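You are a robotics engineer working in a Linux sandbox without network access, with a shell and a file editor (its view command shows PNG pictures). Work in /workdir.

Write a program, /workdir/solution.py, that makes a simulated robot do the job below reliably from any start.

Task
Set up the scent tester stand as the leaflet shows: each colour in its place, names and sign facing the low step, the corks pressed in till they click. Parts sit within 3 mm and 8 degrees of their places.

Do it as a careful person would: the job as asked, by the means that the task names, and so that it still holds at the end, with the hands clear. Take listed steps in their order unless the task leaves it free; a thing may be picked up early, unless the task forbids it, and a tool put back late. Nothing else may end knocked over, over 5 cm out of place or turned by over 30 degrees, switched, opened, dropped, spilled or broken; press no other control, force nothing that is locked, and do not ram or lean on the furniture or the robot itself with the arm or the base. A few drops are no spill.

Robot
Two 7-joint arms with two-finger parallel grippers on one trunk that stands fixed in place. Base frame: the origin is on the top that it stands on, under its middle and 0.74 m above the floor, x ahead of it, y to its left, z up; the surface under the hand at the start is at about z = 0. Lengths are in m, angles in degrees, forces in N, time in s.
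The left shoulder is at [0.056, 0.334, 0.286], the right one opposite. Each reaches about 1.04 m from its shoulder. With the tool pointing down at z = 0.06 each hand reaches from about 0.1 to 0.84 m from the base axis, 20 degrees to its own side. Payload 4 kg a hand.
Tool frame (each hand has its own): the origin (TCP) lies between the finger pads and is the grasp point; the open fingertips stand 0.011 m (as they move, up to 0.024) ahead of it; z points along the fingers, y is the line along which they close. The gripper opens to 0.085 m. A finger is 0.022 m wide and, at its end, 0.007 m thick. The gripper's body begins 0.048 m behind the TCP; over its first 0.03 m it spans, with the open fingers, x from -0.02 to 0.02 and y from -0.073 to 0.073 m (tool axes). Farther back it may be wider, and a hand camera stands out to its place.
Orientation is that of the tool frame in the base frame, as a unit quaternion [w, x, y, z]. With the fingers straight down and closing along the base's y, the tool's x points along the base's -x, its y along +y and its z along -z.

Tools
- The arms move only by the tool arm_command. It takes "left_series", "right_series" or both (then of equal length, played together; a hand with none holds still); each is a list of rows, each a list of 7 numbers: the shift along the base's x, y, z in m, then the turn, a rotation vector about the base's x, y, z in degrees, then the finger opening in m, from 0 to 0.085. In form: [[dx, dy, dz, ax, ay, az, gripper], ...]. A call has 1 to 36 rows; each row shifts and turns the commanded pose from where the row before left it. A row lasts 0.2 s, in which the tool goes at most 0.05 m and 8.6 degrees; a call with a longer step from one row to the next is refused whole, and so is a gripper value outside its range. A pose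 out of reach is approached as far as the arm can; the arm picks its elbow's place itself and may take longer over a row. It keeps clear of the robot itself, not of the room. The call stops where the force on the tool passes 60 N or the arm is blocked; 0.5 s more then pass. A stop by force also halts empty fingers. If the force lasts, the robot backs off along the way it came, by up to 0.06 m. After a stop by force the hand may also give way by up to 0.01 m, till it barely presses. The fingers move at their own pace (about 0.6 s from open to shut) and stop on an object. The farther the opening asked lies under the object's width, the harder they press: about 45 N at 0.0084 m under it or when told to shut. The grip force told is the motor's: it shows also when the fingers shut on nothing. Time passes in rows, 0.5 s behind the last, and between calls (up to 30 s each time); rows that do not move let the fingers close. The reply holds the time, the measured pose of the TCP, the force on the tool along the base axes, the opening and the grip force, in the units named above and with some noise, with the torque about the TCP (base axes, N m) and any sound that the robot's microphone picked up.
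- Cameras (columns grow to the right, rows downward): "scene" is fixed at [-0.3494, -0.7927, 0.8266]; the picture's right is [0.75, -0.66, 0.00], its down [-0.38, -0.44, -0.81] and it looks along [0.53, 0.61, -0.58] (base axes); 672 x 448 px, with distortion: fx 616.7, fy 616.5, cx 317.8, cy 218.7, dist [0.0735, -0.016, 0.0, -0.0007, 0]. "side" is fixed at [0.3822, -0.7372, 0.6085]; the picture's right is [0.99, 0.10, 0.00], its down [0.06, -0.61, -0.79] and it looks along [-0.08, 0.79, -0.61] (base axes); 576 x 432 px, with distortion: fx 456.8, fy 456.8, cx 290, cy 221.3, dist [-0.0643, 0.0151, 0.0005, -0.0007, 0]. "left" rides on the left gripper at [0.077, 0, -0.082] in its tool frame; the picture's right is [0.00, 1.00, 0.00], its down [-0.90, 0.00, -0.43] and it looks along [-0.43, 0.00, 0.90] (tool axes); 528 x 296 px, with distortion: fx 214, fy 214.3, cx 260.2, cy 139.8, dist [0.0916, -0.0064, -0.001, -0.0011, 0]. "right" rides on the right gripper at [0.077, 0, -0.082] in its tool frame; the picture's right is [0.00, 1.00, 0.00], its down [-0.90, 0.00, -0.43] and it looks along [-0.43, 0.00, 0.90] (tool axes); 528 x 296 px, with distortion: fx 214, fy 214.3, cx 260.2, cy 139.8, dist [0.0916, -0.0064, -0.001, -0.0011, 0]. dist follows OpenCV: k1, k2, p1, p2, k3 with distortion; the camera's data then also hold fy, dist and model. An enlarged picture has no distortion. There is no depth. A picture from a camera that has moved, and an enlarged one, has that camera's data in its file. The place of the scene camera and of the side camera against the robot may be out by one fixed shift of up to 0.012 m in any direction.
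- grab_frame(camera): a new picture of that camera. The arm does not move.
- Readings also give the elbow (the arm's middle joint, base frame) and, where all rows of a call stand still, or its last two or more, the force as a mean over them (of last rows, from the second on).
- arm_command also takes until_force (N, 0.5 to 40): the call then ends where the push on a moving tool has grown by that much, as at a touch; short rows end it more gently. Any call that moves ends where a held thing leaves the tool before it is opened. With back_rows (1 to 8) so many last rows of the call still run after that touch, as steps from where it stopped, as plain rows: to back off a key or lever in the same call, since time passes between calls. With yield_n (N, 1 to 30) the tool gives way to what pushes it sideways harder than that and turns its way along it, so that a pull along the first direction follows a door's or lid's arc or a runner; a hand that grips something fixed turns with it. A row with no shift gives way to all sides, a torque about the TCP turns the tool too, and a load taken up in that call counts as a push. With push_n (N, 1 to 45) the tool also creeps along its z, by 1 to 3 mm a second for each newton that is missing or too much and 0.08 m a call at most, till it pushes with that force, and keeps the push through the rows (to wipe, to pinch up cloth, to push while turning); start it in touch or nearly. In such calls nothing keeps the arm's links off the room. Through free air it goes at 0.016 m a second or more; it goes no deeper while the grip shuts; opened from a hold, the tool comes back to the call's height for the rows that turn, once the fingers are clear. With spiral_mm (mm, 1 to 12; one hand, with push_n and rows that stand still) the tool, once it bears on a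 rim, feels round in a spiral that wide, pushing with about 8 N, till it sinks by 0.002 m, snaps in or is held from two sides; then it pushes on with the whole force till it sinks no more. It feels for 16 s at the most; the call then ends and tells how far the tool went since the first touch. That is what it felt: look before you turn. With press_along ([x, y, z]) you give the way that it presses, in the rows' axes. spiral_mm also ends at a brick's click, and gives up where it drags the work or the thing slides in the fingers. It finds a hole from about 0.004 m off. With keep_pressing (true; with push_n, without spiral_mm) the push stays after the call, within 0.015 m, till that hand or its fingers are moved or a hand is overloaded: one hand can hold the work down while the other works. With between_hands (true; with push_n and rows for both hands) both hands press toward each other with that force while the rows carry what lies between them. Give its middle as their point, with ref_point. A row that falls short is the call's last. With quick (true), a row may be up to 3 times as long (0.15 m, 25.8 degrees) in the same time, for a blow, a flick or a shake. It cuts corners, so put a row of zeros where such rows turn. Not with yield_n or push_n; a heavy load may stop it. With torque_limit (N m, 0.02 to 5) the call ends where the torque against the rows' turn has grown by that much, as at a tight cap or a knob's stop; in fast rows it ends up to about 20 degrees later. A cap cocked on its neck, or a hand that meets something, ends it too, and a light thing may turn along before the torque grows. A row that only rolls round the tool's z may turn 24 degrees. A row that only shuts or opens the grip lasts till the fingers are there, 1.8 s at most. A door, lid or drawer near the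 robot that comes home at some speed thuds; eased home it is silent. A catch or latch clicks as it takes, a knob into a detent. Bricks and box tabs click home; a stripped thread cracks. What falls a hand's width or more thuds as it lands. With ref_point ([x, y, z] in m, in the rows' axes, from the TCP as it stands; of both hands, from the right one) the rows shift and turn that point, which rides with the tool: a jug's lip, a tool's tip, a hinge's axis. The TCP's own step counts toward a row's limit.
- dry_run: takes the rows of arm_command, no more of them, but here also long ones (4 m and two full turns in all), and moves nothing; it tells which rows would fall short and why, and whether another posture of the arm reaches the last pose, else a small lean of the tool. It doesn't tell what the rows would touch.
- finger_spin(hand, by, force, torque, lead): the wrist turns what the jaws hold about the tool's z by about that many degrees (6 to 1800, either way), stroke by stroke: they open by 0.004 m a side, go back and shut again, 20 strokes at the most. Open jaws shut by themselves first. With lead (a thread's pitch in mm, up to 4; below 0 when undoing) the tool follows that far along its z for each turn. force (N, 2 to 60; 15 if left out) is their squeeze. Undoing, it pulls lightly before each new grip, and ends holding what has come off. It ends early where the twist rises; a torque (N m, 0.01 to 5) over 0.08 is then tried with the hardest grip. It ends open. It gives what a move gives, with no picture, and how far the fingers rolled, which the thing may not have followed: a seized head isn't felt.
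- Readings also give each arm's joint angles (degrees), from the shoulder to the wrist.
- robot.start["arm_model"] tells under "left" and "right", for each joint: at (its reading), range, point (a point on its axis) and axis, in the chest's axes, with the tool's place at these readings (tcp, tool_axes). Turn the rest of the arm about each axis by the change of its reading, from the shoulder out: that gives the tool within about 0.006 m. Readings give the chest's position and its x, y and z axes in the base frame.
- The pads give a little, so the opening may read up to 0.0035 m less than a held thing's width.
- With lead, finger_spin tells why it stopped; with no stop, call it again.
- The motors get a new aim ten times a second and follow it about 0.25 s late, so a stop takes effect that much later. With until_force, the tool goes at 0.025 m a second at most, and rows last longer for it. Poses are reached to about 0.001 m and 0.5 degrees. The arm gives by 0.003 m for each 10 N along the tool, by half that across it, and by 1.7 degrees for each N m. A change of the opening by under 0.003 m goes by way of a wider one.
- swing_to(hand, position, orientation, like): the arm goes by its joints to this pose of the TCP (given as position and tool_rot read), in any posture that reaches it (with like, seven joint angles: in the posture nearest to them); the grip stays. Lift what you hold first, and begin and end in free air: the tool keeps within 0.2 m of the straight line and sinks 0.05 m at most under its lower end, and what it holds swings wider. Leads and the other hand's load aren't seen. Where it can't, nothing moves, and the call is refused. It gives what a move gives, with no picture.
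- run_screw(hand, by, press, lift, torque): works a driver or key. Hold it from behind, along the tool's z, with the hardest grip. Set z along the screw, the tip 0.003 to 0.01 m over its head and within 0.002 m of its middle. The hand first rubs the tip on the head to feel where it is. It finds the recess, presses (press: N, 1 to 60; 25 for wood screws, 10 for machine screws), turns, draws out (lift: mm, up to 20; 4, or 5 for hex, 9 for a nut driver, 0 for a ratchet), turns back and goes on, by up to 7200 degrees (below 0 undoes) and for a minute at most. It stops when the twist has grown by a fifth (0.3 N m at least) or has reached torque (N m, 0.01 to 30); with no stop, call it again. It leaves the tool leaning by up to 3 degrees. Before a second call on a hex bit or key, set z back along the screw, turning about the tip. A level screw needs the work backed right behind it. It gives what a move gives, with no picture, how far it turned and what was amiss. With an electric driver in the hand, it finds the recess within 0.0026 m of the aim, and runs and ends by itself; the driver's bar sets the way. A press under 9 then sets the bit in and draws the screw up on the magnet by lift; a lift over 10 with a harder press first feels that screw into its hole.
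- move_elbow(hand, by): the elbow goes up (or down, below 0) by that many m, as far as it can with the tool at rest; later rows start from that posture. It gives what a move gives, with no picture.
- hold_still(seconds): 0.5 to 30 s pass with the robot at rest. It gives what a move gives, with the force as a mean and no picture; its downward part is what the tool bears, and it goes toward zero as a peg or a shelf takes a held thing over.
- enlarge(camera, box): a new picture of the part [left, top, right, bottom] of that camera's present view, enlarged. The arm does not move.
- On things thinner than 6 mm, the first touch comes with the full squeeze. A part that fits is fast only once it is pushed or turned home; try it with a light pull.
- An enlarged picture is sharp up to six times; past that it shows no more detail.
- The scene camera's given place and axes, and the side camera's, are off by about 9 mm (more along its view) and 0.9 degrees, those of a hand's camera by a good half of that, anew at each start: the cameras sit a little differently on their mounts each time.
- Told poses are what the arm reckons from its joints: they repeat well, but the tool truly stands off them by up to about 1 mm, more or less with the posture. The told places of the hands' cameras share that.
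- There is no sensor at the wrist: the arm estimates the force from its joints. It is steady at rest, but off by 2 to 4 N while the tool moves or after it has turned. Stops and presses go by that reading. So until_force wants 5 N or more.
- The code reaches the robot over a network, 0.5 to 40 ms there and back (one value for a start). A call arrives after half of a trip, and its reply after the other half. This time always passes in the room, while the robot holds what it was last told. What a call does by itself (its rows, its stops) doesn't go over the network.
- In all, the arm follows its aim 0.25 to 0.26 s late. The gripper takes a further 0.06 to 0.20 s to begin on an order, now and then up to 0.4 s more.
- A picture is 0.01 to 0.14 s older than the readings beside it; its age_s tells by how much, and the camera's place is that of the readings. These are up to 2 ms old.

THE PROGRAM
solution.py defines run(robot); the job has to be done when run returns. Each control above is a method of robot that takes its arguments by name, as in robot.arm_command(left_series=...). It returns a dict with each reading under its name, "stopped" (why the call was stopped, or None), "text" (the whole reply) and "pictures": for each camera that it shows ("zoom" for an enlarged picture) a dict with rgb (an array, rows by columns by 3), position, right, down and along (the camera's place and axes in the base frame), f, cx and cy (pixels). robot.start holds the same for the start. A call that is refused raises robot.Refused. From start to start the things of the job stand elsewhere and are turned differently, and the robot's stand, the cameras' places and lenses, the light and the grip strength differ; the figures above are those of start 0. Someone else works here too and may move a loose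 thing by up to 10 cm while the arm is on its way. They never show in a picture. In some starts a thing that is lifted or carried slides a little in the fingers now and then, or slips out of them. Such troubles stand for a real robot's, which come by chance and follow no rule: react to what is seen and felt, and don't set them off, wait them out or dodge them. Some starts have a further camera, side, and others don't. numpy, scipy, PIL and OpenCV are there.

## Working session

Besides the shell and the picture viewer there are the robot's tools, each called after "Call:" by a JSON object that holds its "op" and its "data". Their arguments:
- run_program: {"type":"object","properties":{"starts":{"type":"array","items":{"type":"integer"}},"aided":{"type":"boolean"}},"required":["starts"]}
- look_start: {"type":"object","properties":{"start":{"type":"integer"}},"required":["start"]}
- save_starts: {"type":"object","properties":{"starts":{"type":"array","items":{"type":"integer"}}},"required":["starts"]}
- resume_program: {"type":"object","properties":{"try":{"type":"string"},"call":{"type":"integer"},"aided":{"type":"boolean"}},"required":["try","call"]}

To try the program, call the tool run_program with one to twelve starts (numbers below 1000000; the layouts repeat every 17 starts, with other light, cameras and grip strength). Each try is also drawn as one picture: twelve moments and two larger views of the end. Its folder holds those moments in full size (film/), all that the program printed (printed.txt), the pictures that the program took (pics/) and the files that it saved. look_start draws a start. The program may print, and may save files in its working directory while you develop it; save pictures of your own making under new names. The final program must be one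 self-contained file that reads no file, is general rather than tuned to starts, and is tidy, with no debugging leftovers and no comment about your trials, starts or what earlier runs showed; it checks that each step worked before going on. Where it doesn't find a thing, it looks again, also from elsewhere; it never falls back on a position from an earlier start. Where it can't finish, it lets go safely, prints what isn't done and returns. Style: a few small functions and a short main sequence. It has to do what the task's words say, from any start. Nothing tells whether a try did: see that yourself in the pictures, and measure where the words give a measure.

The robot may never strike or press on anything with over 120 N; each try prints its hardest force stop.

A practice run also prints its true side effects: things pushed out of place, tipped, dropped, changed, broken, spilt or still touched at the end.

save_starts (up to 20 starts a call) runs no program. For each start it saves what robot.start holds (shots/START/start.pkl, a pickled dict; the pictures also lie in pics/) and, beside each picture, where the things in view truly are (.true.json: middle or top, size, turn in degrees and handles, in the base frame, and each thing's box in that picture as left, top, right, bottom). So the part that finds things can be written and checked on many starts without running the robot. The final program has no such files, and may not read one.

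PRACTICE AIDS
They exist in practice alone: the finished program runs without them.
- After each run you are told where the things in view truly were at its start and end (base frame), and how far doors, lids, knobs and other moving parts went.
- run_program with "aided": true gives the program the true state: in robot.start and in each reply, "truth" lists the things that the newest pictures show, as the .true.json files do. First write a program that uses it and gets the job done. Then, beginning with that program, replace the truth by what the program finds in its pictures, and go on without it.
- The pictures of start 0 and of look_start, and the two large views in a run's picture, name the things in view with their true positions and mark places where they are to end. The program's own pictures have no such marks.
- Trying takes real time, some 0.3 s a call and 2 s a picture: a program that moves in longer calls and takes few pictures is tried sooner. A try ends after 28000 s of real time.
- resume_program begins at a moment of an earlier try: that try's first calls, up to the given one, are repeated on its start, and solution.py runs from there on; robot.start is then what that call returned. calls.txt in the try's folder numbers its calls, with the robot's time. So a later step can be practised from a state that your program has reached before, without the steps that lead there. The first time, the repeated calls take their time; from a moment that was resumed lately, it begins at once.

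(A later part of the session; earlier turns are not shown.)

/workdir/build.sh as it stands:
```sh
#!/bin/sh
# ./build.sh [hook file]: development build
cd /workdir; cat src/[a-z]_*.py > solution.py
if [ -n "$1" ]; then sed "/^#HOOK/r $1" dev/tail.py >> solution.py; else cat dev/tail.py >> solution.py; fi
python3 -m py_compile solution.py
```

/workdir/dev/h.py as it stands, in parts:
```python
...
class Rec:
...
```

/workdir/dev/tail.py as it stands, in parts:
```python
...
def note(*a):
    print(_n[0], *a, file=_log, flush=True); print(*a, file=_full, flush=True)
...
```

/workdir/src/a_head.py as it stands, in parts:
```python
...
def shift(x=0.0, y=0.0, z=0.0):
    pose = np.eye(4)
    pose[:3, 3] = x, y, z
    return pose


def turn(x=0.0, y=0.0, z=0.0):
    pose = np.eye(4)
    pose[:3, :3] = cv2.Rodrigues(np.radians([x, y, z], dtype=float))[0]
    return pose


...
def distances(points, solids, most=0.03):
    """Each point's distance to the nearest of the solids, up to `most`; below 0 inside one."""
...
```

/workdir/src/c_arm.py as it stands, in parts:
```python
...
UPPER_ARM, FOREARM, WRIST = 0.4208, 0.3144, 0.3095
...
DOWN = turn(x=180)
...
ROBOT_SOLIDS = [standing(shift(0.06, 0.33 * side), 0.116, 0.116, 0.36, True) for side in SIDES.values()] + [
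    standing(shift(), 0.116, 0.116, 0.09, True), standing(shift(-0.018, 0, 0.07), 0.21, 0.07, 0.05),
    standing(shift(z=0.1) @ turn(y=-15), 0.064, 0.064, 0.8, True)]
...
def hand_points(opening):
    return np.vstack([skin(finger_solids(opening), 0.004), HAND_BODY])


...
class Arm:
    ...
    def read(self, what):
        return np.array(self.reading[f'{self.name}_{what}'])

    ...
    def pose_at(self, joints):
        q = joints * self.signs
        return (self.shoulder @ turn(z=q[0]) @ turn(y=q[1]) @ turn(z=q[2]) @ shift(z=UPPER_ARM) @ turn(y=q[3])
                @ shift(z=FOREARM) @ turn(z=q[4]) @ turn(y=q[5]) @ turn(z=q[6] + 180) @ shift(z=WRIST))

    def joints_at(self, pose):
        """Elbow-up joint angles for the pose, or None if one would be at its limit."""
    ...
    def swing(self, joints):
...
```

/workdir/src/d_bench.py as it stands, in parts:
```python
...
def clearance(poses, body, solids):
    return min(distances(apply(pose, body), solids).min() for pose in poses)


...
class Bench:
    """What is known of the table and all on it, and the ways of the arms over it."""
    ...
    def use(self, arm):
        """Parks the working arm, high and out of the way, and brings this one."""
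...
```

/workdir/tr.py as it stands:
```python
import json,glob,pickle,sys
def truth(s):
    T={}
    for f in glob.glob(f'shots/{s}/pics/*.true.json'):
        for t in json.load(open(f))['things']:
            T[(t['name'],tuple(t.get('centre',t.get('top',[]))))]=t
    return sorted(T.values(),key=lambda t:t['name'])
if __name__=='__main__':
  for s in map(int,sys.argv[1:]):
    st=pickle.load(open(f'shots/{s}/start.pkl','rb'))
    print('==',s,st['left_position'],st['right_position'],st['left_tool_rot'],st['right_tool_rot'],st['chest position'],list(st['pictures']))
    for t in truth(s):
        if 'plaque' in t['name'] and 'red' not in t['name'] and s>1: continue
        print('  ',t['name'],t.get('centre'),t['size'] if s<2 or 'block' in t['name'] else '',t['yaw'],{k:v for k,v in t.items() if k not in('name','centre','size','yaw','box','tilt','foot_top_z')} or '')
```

```bash
cd /workdir; cat > dev/hook_reach.py <<'E'
def _run(robot):
    bench = Bench(robot); rng = np.random.default_rng(1)
    bench.use(bench.arms[1])
    for arm in bench.arms:
        bench.use(arm); n = 0
        while n < 70:
            q1 = rng.uniform(85, 125); far = rng.uniform(0.25, 0.65)
            wrist = arm.shoulder[:3, 3] * (1, 1, 0) + (far * np.cos(np.radians(q1)), -arm.side * far * np.sin(np.radians(q1)), rng.uniform(0.33, 0.48))
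            pose = shift(*wrist) @ turn(x=rng.uniform(-30, 30), y=-rng.uniform(0, 55)) @ turn(z=rng.uniform(-180, 180)) @ DOWN @ shift(z=WRIST)
            q = arm.joints_at(pose)
            if q is None or pose[2, 3] < 0.13 or clearance([pose], hand_points(0.085), ROBOT_SOLIDS) < 0.006: continue
            n += 1
            try:
                arm.swing(q); ok = 1
                note('REACH', arm.name, ok, *q.round(1), *arm.read('joint angles'))
                arm.swing(arm.joints_at(arm.ready))
            except Trouble as t:
                note('REACH', arm.name, 0, *q.round(1), *q.round(1))
E
./build.sh dev/hook_reach.py
```

```text
(no output)
```

Call:
{"op": "run_program", "data": {"starts": [1], "aided": true}}

```text
start 1: the program ran to its end; ended at 1093 s after 237 calls; force stops 0; side effects: none; picture: runs/016_start1/film.png
truly, at the start (base frame, m): stepped tester block middle [0.352, 0.035, 0.023], turned -92.0 degrees; red scent tester middle [0.354, -0.409, 0.019], turned -171.0 degrees; red name plaque middle [0.293, 0.284, 0.023], turned -100.0 degrees; blue scent tester middle [0.306, -0.28, 0.019], turned 68.0 degrees; blue name plaque middle [0.358, 0.333, 0.023], turned -100.0 degrees; green scent tester middle [0.467, -0.367, 0.019], turned 113.0 degrees; green name plaque middle [0.315, 0.402, 0.023], turned -100.0 degrees; yellow scent tester middle [0.184, -0.068, 0.019], turned 125.0 degrees; yellow name plaque middle [0.348, 0.274, 0.023], turned -100.0 degrees; black scent tester middle [0.452, -0.177, 0.019], turned -121.0 degrees; black name plaque middle [0.304, 0.343, 0.023], turned -100.0 degrees; purple scent tester middle [0.376, -0.332, 0.019], turned -118.0 degrees; purple name plaque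 middle [0.369, 0.392, 0.023], turned -100.0 degrees; tester sign middle [0.412, 0.323, 0.051], turned -100.0 degrees; steel shaker middle [0.197, 0.093, 0.024], turned -14.0 degrees; tester cork middle [0.257, -0.344, 0.01], turned 61.0 degrees
truly, at the end (base frame, m): stepped tester block middle [0.352, 0.035, 0.023], turned -92.0 degrees; red scent tester middle [0.354, -0.409, 0.019], turned -171.0 degrees; red name plaque middle [0.293, 0.284, 0.023], turned -100.0 degrees; blue scent tester middle [0.306, -0.28, 0.019], turned 68.0 degrees; blue name plaque middle [0.358, 0.333, 0.023], turned -100.0 degrees; green scent tester middle [0.467, -0.367, 0.019], turned 113.0 degrees; green name plaque middle [0.315, 0.402, 0.023], turned -100.0 degrees; yellow scent tester middle [0.184, -0.068, 0.019], turned 125.0 degrees; yellow name plaque middle [0.348, 0.274, 0.023], turned -100.0 degrees; black scent tester middle [0.452, -0.177, 0.019], turned -121.0 degrees; black name plaque middle [0.304, 0.343, 0.023], turned -100.0 degrees; purple scent tester middle [0.376, -0.332, 0.019], turned -118.0 degrees; purple name plaque middle [0.369, 0.392, 0.023], turned -100.0 degrees; tester sign middle [0.412, 0.323, 0.051], turned -100.0 degrees; steel shaker middle [0.197, 0.093, 0.024], turned -14.0 degrees; tester cork middle [0.257, -0.344, 0.01], turned 61.0 degrees
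```

```bash
cd /workdir; grep REFUSED runs/016_start1/log.txt | cut -d' ' -f5- | sort | uniq -c; cat > /tmp/reach.py <<'E'
exec(open('dev/h.py').read())
R=Rec('016_start1')
rows=[]
for l in R.log.splitlines():
    if 'REACH' in l:
        w=l.split(); arm=R.arm(1,w[2]); q=np.array(w[4:11],float); got=np.array(w[11:],float)
        s=q*arm.signs
        e=arm.shoulder@turn(z=s[0])@turn(y=s[1])@turn(z=s[2])@shift(z=UPPER_ARM); wr=e@turn(y=s[3])@shift(z=FOREARM); t=arm.pose_at(q)
        P=[arm.shoulder[:3,3],e[:3,3],wr[:3,3],t[:3,3]]
        d=[distances(np.linspace(a,b,20),ROBOT_SOLIDS[-1:],most=1).min() for a,b in zip(P,P[1:])]
        rows.append((min(d),w[2],w[3],np.array(d)*1000,q[:2],np.abs(got-q).max().round(),e[:3,3]*1000,wr[:3,3]*1000))
for r in sorted(rows,key=lambda r:r[0]): print(*r[1:])
E
python3 /tmp/reach.py
```

```text
     50 swing_to REFUSED it found no way there; nothing moved
left 0 [ 86.11 -30.33  69.55] [117.9  39.2] 0.0 [-64.45  94.96 611.9 ] [-184.37 -131.53  429.77]
left 0 [ 12.64 -27.69 206.01] [118.1  51.8] 0.0 [-95.76  38.29 546.03] [-237.3  -226.79  453.58]
right 0 [ 59.22 -26.93 141.22] [118.9  43.5] 0.0 [-79.99 -76.41 591.04] [-206.4   152.58  416.59]
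left 0 [ 87.63 -25.38 147.11] [118.6  38.9] 0.0 [-66.49  98.   613.28] [-201.76 -150.11  475.46]
left 0 [ 91.6  -25.22  66.46] [116.5  38.5] 0.0 [-56.88  95.57 615.12] [-141.11  -73.37  363.7 ]
right 0 [111.05 -25.03  81.26] [118.   35.3] 0.0 [ -54.16 -115.3   629.23] [-182.5   126.07  473.94]
right 0 [ 83.6  -23.42 150.98] [117.9  39.6] 0.0 [-65.51 -92.95 610.03] [-197.63  156.57  471.72]
right 0 [ 71.18 -23.02 165.8 ] [119.6  41.5] 0.0 [-77.73 -87.56 600.96] [-219.15  161.39  471.08]
left 0 [ 37.83 -22.86 209.04] [120.   47.2] 0.0 [-94.38  62.61 571.71] [-244.55 -197.49  478.74]
left 0 [ 27.22 -22.76 162.94] [119.5  49.1] 0.0 [-96.62  53.17 561.31] [-244.75 -208.65  469.92]
right 0 [ 79.11 -22.66 116.39] [117.2  40.4] 0.0 [-64.66 -87.43 606.26] [-187.98  152.51  444.8 ]
right 0 [ 79.11 -22.62 142.04] [117.2  40.4] 0.0 [-64.66 -87.43 606.26] [-185.46  147.62  435.94]
left 0 [ 21.22 -22.32  97.18] [119.2  50.2] 0.0 [-97.72  47.79 555.16] [-234.63 -197.18  413.4 ]
left 0 [ 17.02 -22.19  98.26] [119.2  51. ] 0.0 [-99.54  44.53 550.62] [-230.18 -189.22  385.88]
left 0 [ 16.77 -21.65  38.45] [119.6  51.1] 0.0 [-101.76   45.25  550.05] [-244.17 -205.44  424.68]
left 0 [ 16.5  -21.58 125.25] [116.6  51.3] 0.0 [-87.05  36.36 548.9 ] [-223.21 -235.57  469.12]
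left 0 [ 66.32 -21.48 145.17] [119.5  42.3] 0.0 [-79.46  83.51 597.04] [-207.35 -142.54  419.86]
left 0 [110.41 -21.   107.01] [119.7  35.3] 0.0 [-60.48 118.78 629.23] [-189.16 -106.82  452.06]
left 0 [110.31 -20.11 116.66] [120.4  35.3] 0.0 [-63.05 120.27 629.23] [-199.42 -112.17  467.3 ]
left 0 [ 40.48 -19.16 205.59] [117.   46.9] 0.0 [-79.49  56.24 573.32] [-215.32 -210.34  476.69]
left 0 [ 32.14 -19.16 214.6 ] [120.5  48.3] 0.0 [-99.46  59.29 565.73] [-250.79 -197.61  465.97]
right 0 [ 60.25 -13.42 178.06] [121.5  43.4] 0.0 [-91.07 -83.48 591.54] [-238.72  157.46  453.72]
right 0 [122.79  -9.12  70.8 ] [120.7  33.4] 0.0 [ -58.26 -130.82  637.1 ] [-174.5    64.95  420.29]
left 0 [109.46  -8.95  71.82] [113.2  36.3] 0.0 [-38.14 101.03 624.93] [-124.49 -100.44  399.54]
left 0 [ 16.88  -6.79 155.17] [113.5  52.7] 0.0 [-73.48  23.03 540.8 ] [-178.85 -219.33  370.49]
right 0 [ 3.82 -5.68 92.52] [113.3  55.8] 0.0 [-77.66 -10.35 522.32] [-192.97  257.39  404.55]
left 0 [ 28.4   -4.62 107.75] [122.4  49.6] 0.0 [-111.71   59.43  558.53] [-267.24 -185.64  437.71]
right 0 [79.62 -3.9  37.14] [123.   40.3] 0.0 [ -88.23 -101.74  606.73] [-236.38  126.38  449.06]
right 0 [ 7.75 -1.4  99.43] [122.1  54.7] 0.0 [-122.5   -39.07  528.96] [-260.84  181.47  352.7 ]
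left 0 [ 88.8  -1.4 103.2] [123.1  38.8] 0.0 [-83.99 109.11 613.75] [-226.   -108.72  437.03]
left 0 [33.71 -0.31 74.75] [112.7  49.8] 0.0 [-64.03  33.49 557.41] [-165.09 -208.09  383.42]
right 0 [ 7.77  0.36 45.54] [122.3  55. ] 0.0 [-124.19  -38.64  527.16] [-262.14  179.58  347.73]
left 0 [ 18.38   0.81 166.98] [112.6  53.1] 0.0 [-69.32  19.33 538.46] [-178.46 -242.87  403.6 ]
left 0 [ 88.86   1.34 142.98] [113.4  39.6] 0.0 [-46.53  83.83 610.03] [-154.22 -165.04  450.93]
right 1 [ 79.46   5.72 163.76] [124.6  40.6] 2.0 [ -95.5  -104.59  605.3 ] [-252.84  123.49  456.73]
left 0 [ 51.92   7.17 103.07] [112.5  46.4] 0.0 [-56.62  48.46 575.99] [-168.17 -220.85  458.22]
left 0 [153.02   8.43  75.84] [124.4  29. ] 0.0 [-55.26 161.67 653.84] [-198.78  -47.93  468.6 ]
right 0 [100.35  10.14 118.65] [124.5  37.1] 0.0 [ -83.77 -120.81  621.42] [-221.97   80.27  423.14]
right 0 [113.53  13.03  93.18] [124.5  35. ] 0.0 [ -76.71 -131.09  630.5 ] [-206.73   58.1   415.68]
right 0 [ 96.34  15.32 104.98] [109.8  39.6] 0.0 [-30.86 -77.63 610.03] [-108.75  138.71  395.61]
right 0 [ 31.56  15.92 100.08] [110.4  52.2] 0.0 [-55.9  -18.36 543.71] [-158.68  258.02  434.63]
right 0 [ 37.91  17.69 202.69] [110.3  50.8] 0.0 [-53.13 -24.16 551.76] [-155.89  253.63  446.29]
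right 0 [ 29.04  19.93 140.99] [109.7  53.7] 0.0 [-54.32 -10.71 534.92] [-158.56  280.42  478.16]
left 0 [91.62 26.82 66.74] [108.1  41.3] 0.0 [-26.28  66.01 601.93] [ -98.76 -155.72  391.15]
right 0 [ 42.02  27.43 239.03] [108.8  51.4] 0.0 [-45.98 -18.68 548.33] [-143.33  267.27  461.14]
right 0 [64.85 34.31 89.68] [107.9  46.9] 0.0 [-34.44 -37.62 573.32] [-120.77  229.66  432.06]
left 0 [ 59.1   36.85 149.77] [107.7  48.4] 0.0 [-35.67  30.22 565.18] [-126.48 -254.31  466.98]
left 0 [112.69  40.25 136.66] [107.1  37.9] 0.0 [-16.01  82.94 617.85] [ -93.8  -169.94  448.  ]
right 0 [ 66.28  41.36 101.21] [107.   47.4] 0.0 [-30.56 -33.78 570.63] [-116.66  247.84  460.52]
right 0 [ 60.25  48.66 244.88] [105.6  50.6] 0.0 [-27.44 -16.81 552.89] [-109.41  276.75  475.77]
left 1 [ 96.22  51.05 116.21] [103.2  44. ] 2.0 [ -6.75  45.41 588.5 ] [ -52.03 -147.63  344.51]
left 1 [ 95.08  53.91 119.22] [103.8  43.7] 0.0 [ -9.35  47.67 590.02] [ -65.25 -179.94  380.47]
right 1 [ 72.17  60.47 114.25] [103.8  49.7] 2.0 [-16.55 -18.33 557.97] [-88.82 275.89 473.95]
left 1 [115.35  60.59  89.14] [100.3  42.2] 1.0 [  9.46  51.9  597.53] [ -20.74 -114.31  332.37]
left 1 [136.1   60.95  94.73] [101.4  36.6] 4.0 [ 10.41  84.06 623.63] [ -30.44 -118.54  386.71]
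left 1 [166.67 123.18  62.63] [93.6 35.7] 2.0 [ 44.58  84.93 627.52] [  28.25 -174.59  450.81]
left 1 [126.43  65.   152.12] [103.4  37.3] 4.0 [  0.9   81.94 620.54] [ -61.75 -181.04  460.02]
left 1 [104.08  68.16 154.  ] [101.5  43.8] 2.0 [  1.93  44.59 589.52] [ -44.65 -184.36  379.14]
right 1 [143.61  68.56  86.12] [99.1 36.6] 3.0 [ 20.32 -82.27 623.63] [ -9.05 101.08 369.92]
right 1 [292.05  72.21  72.21] [107.9   9.9] 5.0 [  37.76 -261.15  700.33] [-21.73 -76.96 452.58]
right 1 [230.43 122.34  72.47] [90.3 23.3] 2.0 [  59.13 -163.56  672.28] [ 57.99  53.65 444.98]
left 1 [137.86  72.76  93.35] [98.5 38.4] 1.0 [ 21.37  71.49 615.58] [  -5.62 -109.08  359.62]
right 1 [305.09  73.03  73.03] [112.3   7.8] 4.0 [  38.33 -277.16  702.71] [-38.99 -88.63 463.28]
right 1 [284.71  74.29  74.29] [113.   10.7] 5.0 [  29.47 -258.08  699.28] [-40.11 -94.16 440.18]
left 1 [155.16  77.93  93.2 ] [97.8 35. ] 2.0 [ 27.24  90.87 630.5 ] [   0.97 -100.9   382.75]
left 1 [240.41  79.21  78.27] [96.2 19.4] 2.0 [ 44.9  191.04 682.71] [ 23.08  -9.87 441.86]
right 1 [105.43  79.55 163.56] [101.  44.] 1.0 [  4.22 -43.06 588.5 ] [-49.74 234.57 451.17]
left 1 [260.62  80.2   80.2 ] [98.9 15.5] 4.0 [ 42.6 218.9 691.3] [ 16.18  50.18 427.32]
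left 1 [170.5   80.22 109.45] [99.6 30.8] 1.0 [ 24.07 117.55 647.25] [ -16.22 -120.62  446.  ]
right 1 [127.57  83.65  82.13] [100.5  39.1] 2.0 [ 11.64 -69.06 612.36] [-38.52 201.58 460.42]
left 1 [196.68  84.25  84.25] [93.1 29. ] 2.0 [ 48.97 126.29 653.84] [ 44.48  43.45 350.58]
right 1 [208.59  84.93  84.93] [96.2 25.1] 2.0 [  40.72 -152.54  666.86] [ 30.96 -62.72 365.72]
left 1 [126.82  86.18 137.85] [97.9 41.8] 0.0 [ 21.45  52.19 599.5 ] [  -7.74 -158.2   367.7 ]
right 1 [286.85  87.46  87.46] [97.8 11.5] 4.0 [  48.61 -246.88  698.15] [ 19.68 -35.64 467.1 ]
right 1 [177.    87.65 121.18] [99.1 29.8] 2.0 [  26.92 -123.51  650.96] [-13.56 129.23 468.38]
right 1 [120.34  88.89 117.11] [98.4 43. ] 0.0 [ 18.08 -46.09 593.55] [-17.16 192.52 391.88]
left 1 [188.55  89.92  93.8 ] [95.4 29.4] 2.0 [ 40.56 124.34 652.41] [ 21.74 -74.75 409.81]
right 1 [175.04  90.17 106.57] [96.8 31.4] 1.0 [  34.04 -112.3   644.97] [  8.13 104.95 419.2 ]
left 1 [271.7   90.29  90.29] [96.5 14.1] 4.0 [ 48.4  228.15 693.92] [ 27.27  42.77 440.86]
right 1 [209.71  90.76  90.76] [92.6 26.5] 3.0 [  51.48 -142.43  662.39] [ 43.74  28.17 398.41]
right 1 [299.08  91.8   91.8 ] [98.   9.5] 2.0 [  50.33 -261.22  700.83] [ 19.45 -41.46 478.13]
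right 1 [179.3   92.73  93.4 ] [93.2 32.9] 2.0 [  47.24 -101.79  639.11] [ 37.91  65.02 372.78]
right 1 [300.16 136.35  94.52] [88.8 10.2] 2.0 [  61.56 -255.5   699.95] [ 65.42 -71.18 445.27]
left 0 [ 99.89  94.98 107.46] [98.1 50.3] 0.0 [ 14.38   9.47 554.59] [ -28.47 -291.61  474.81]
right 1 [301.83 144.49  95.48] [86.5 10.1] 3.0 [  64.51 -256.34  700.08] [ 78.03 -35.22 476.99]
right 1 [282.62  96.14  96.14] [95.3 12.5] 3.0 [  51.59 -239.31  696.63] [ 31.05 -17.95 474.31]
left 1 [227.35  97.88  97.88] [91.5 23.4] 3.0 [ 55.63 162.94 671.99] [ 52.38  39.12 383.01]
left 1 [238.71  98.41  98.41] [93.1 20.6] 3.0 [ 51.99 182.16 679.69] [ 40.82 -24.21 442.77]
left 1 [246.66  98.66  98.66] [94.7 18.7] 4.0 [ 48.95 195.54 684.39] [ 29.86 -36.59 473.2 ]
right 1 [292.24 136.72 100.36] [87.2 12.1] 1.0 [  64.31 -241.9   697.25] [ 73.93 -45.13 452.23]
right 1 [187.71 100.6  105.42] [93.7 30.6] 2.0 [  46.18 -116.24  648.  ] [ 33.41  81.2  403.67]
left 1 [139.55 120.68 102.51] [94.1 43. ] 4.0 [ 39.48  43.75 593.55] [  20.05 -227.28  435.4 ]
right 1 [175.03 103.89 103.89] [89.7 37.6] 2.0 [ 61.34 -73.25 619.2 ] [ 62.05  62.1  335.42]
right 1 [199.46 104.16 104.16] [87.1 33.1] 1.0 [  71.63 -100.49  638.31] [ 76.65  -1.38 339.99]
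left 1 [170.7  106.72 147.02] [95.9 32.9] 3.0 [ 36.5  102.64 639.11] [  10.63 -147.77  450.78]
left 1 [310.29 107.61 107.61] [97.2  7.1] 3.0 [ 53.48 278.4  703.37] [ 26.86  67.67 471.57]
right 1 [154.88 108.17 170.3 ] [96.1 36.4] 2.0 [ 33.46 -81.7  624.5 ] [  5.7  178.08 449.6 ]
left 1 [282.01 109.13 109.13] [96.  12.5] 2.0 [ 50.48 239.42 696.63] [ 33.6   78.85 426.85]
right 1 [248.02 111.01 111.01] [91.1 19.5] 2.0 [  57.3  -189.56  682.46] [ 54.83 -60.7  395.69]
right 1 [283.73 111.34 111.34] [92.2 12.8] 1.0 [  56.42 -236.84  696.14] [ 48.7  -35.74 454.59]
left 1 [294.15 111.95 111.95] [94.5 10.7] 4.0 [ 53.87 252.11 699.28] [ 39.3   67.   445.58]
right 1 [272.66 112.63 112.63] [92.3 14.7] 4.0 [  55.71 -223.3   692.83] [ 49.18 -60.57 423.9 ]
left 1 [293.67 113.8  113.8 ] [92.7 11. ] 3.0 [ 56.22 249.8  698.87] [ 46.68  47.51 458.38]
right 1 [160.79 115.29 183.94] [95.6 35.4] 1.0 [ 36.21 -87.4  628.81] [  9.25 187.58 478.79]
left 1 [159.12 115.64 159.23] [93.8 37.5] 3.0 [ 43.02  74.4  619.64] [  27.54 -158.73  409.27]
left 1 [260.9  117.03 117.03] [89.3 17.6] 1.0 [ 61.55 202.77 686.9 ] [ 63.84  15.33 434.5 ]
right 1 [229.83 117.58 117.58] [87.1 25.1] 0.0 [  69.03 -151.73  666.86] [ 76.72   0.02 391.62]
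left 1 [185.16 117.7  125.9 ] [91.2 33.1] 0.0 [ 55.19 100.25 638.31] [ 51.07 -96.28 392.94]
right 1 [181.66 118.16 133.49] [92.  33.3] 0.0 [ 51.94 -99.11 637.51] [ 44.57 111.95 404.6 ]
right 1 [285.46 120.11 120.11] [90.5 12.8] 4.0 [  59.19 -236.78  696.14] [ 57.29 -19.17 469.22]
left 1 [180.23 121.39 156.05] [93.3 32.6] 2.0 [ 46.95 103.66 640.3 ] [  32.69 -143.68  446.74]
left 1 [197.36 123.08 129.75] [90.5 30.6] 1.0 [ 58.13 115.8  648.  ] [ 56.34 -89.62 410.  ]
left 1 [273.1  126.29 123.14] [88.1 15.6] 5.0 [ 63.75 216.9  691.1 ] [ 70.13  24.74 442.34]
right 1 [277.87 126.39 126.39] [89.8 14.3] 4.0 [  60.36 -226.06  693.56] [ 60.9  -70.77 420.19]
left 1 [307.24 129.69 129.69] [91.1  8.3] 5.0 [ 58.83 269.27 702.19] [ 54.99  68.9  459.94]
left 1 [278.67 131.31 131.31] [88.7 14.4] 1.0 [ 62.37 225.38 693.38] [ 67.58  -4.13 478.56]
right 1 [169.94 131.58 192.4 ] [92.5 35.9] 0.0 [ 49.24 -83.49 626.67] [ 37.59 183.17 460.52]
left 1 [259.65 131.93 131.93] [85.7 19.1] 0.0 [ 70.32 192.69 683.43] [ 81.75  40.7  408.45]
right 1 [186.01 133.78 157.53] [90.3 33.7] 2.0 [ 58.78 -96.52 635.89] [ 57.59 130.01 417.88]
left 1 [204.1  146.61 138.38] [89.1 30. ] 1.0 [ 63.3  119.63 650.22] [  67.22 -129.44  458.39]
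left 1 [184.98 139.52 181.56] [90.7 33.6] 2.0 [ 57.16  97.15 636.29] [  54.04 -158.15  452.83]
left 1 [219.57 141.81 144.7 ] [87.1 27.6] 1.0 [ 69.86 135.29 658.71] [ 80.38 -72.36 422.88]
right 1 [309.16 142.54 142.54] [87.8  8. ] 2.0 [  62.25 -271.48  702.5 ] [ 70.31 -61.67 468.49]
left 1 [167.67 142.71 190.06] [89.2 40.9] 1.0 [ 63.85  54.51 603.86] [  67.03 -173.15  387.05]
right 1 [205.82 142.75 155.22] [88.3 30.2] 1.0 [  66.28 -118.42  649.49] [ 72.9  104.57 427.95]
right 1 [228.74 144.12 145.34] [86.4 25.8] 0.0 [  71.5  -147.22  664.65] [ 84.55  60.29 428.82]
right 1 [189.27 144.36 172.1 ] [88.8 34.3] 1.0 [ 64.97 -92.92 633.42] [ 69.81 138.09 420.21]
right 1 [179.59 148.28 176.12] [87.7 38.9] 1.0 [ 70.6  -65.97 613.28] [ 79.21 148.28 383.35]
left 1 [180.41 151.28 189.62] [87.7 38.6] 2.0 [ 70.54  67.68 614.66] [  79.66 -159.43  397.45]
right 1 [162.09 151.6  254.77] [89.2 43. ] 2.0 [ 64.01 -43.04 593.55] [ 67.95 239.51 455.73]
left 1 [193.17 153.84 176.04] [86.6 35.7] 1.0 [ 74.56  84.88 627.52] [  87.37 -130.76  399.09]
left 1 [253.83 156.65 157.77] [85.4 20.5] 4.0 [ 71.82 183.11 679.95] [ 90.56 -49.78 469.58]
right 1 [189.21 156.91 184.76] [86.3 37.5] 1.0 [ 76.53 -74.37 619.64] [ 90.57 142.79 392.72]
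right 1 [215.58 158.16 170.59] [85.8 29.7] 2.0 [  75.27 -122.07  651.32] [ 91.78 102.72 432.13]
right 1 [174.92 161.01 253.54] [87.9 40.3] 0.0 [ 69.97 -58.01 606.73] [ 80.4  226.27 472.87]
right 1 [190.73 163.32 214.1 ] [86.7 36.4] 2.0 [ 74.37 -80.7  624.5 ] [ 89.05 173.87 440.59]
right 1 [184.63 163.56 221.99] [86.6 38.7] 0.0 [ 75.6  -67.36 614.21] [ 90.67 186.22 428.96]
right 1 [184.73 165.41 239.25] [87.  38.1] 1.0 [ 73.59 -70.71 616.94] [ 87.97 203.63 464.04]
left 1 [212.4  166.28 187.92] [85.2 31.2] 3.0 [ 78.24 112.78 645.74] [  98.04 -122.95  438.65]
right 1 [197.94 166.29 218.89] [86.8 33.9] 2.0 [ 73.1  -95.67 635.07] [ 88.13 173.12 472.67]
```

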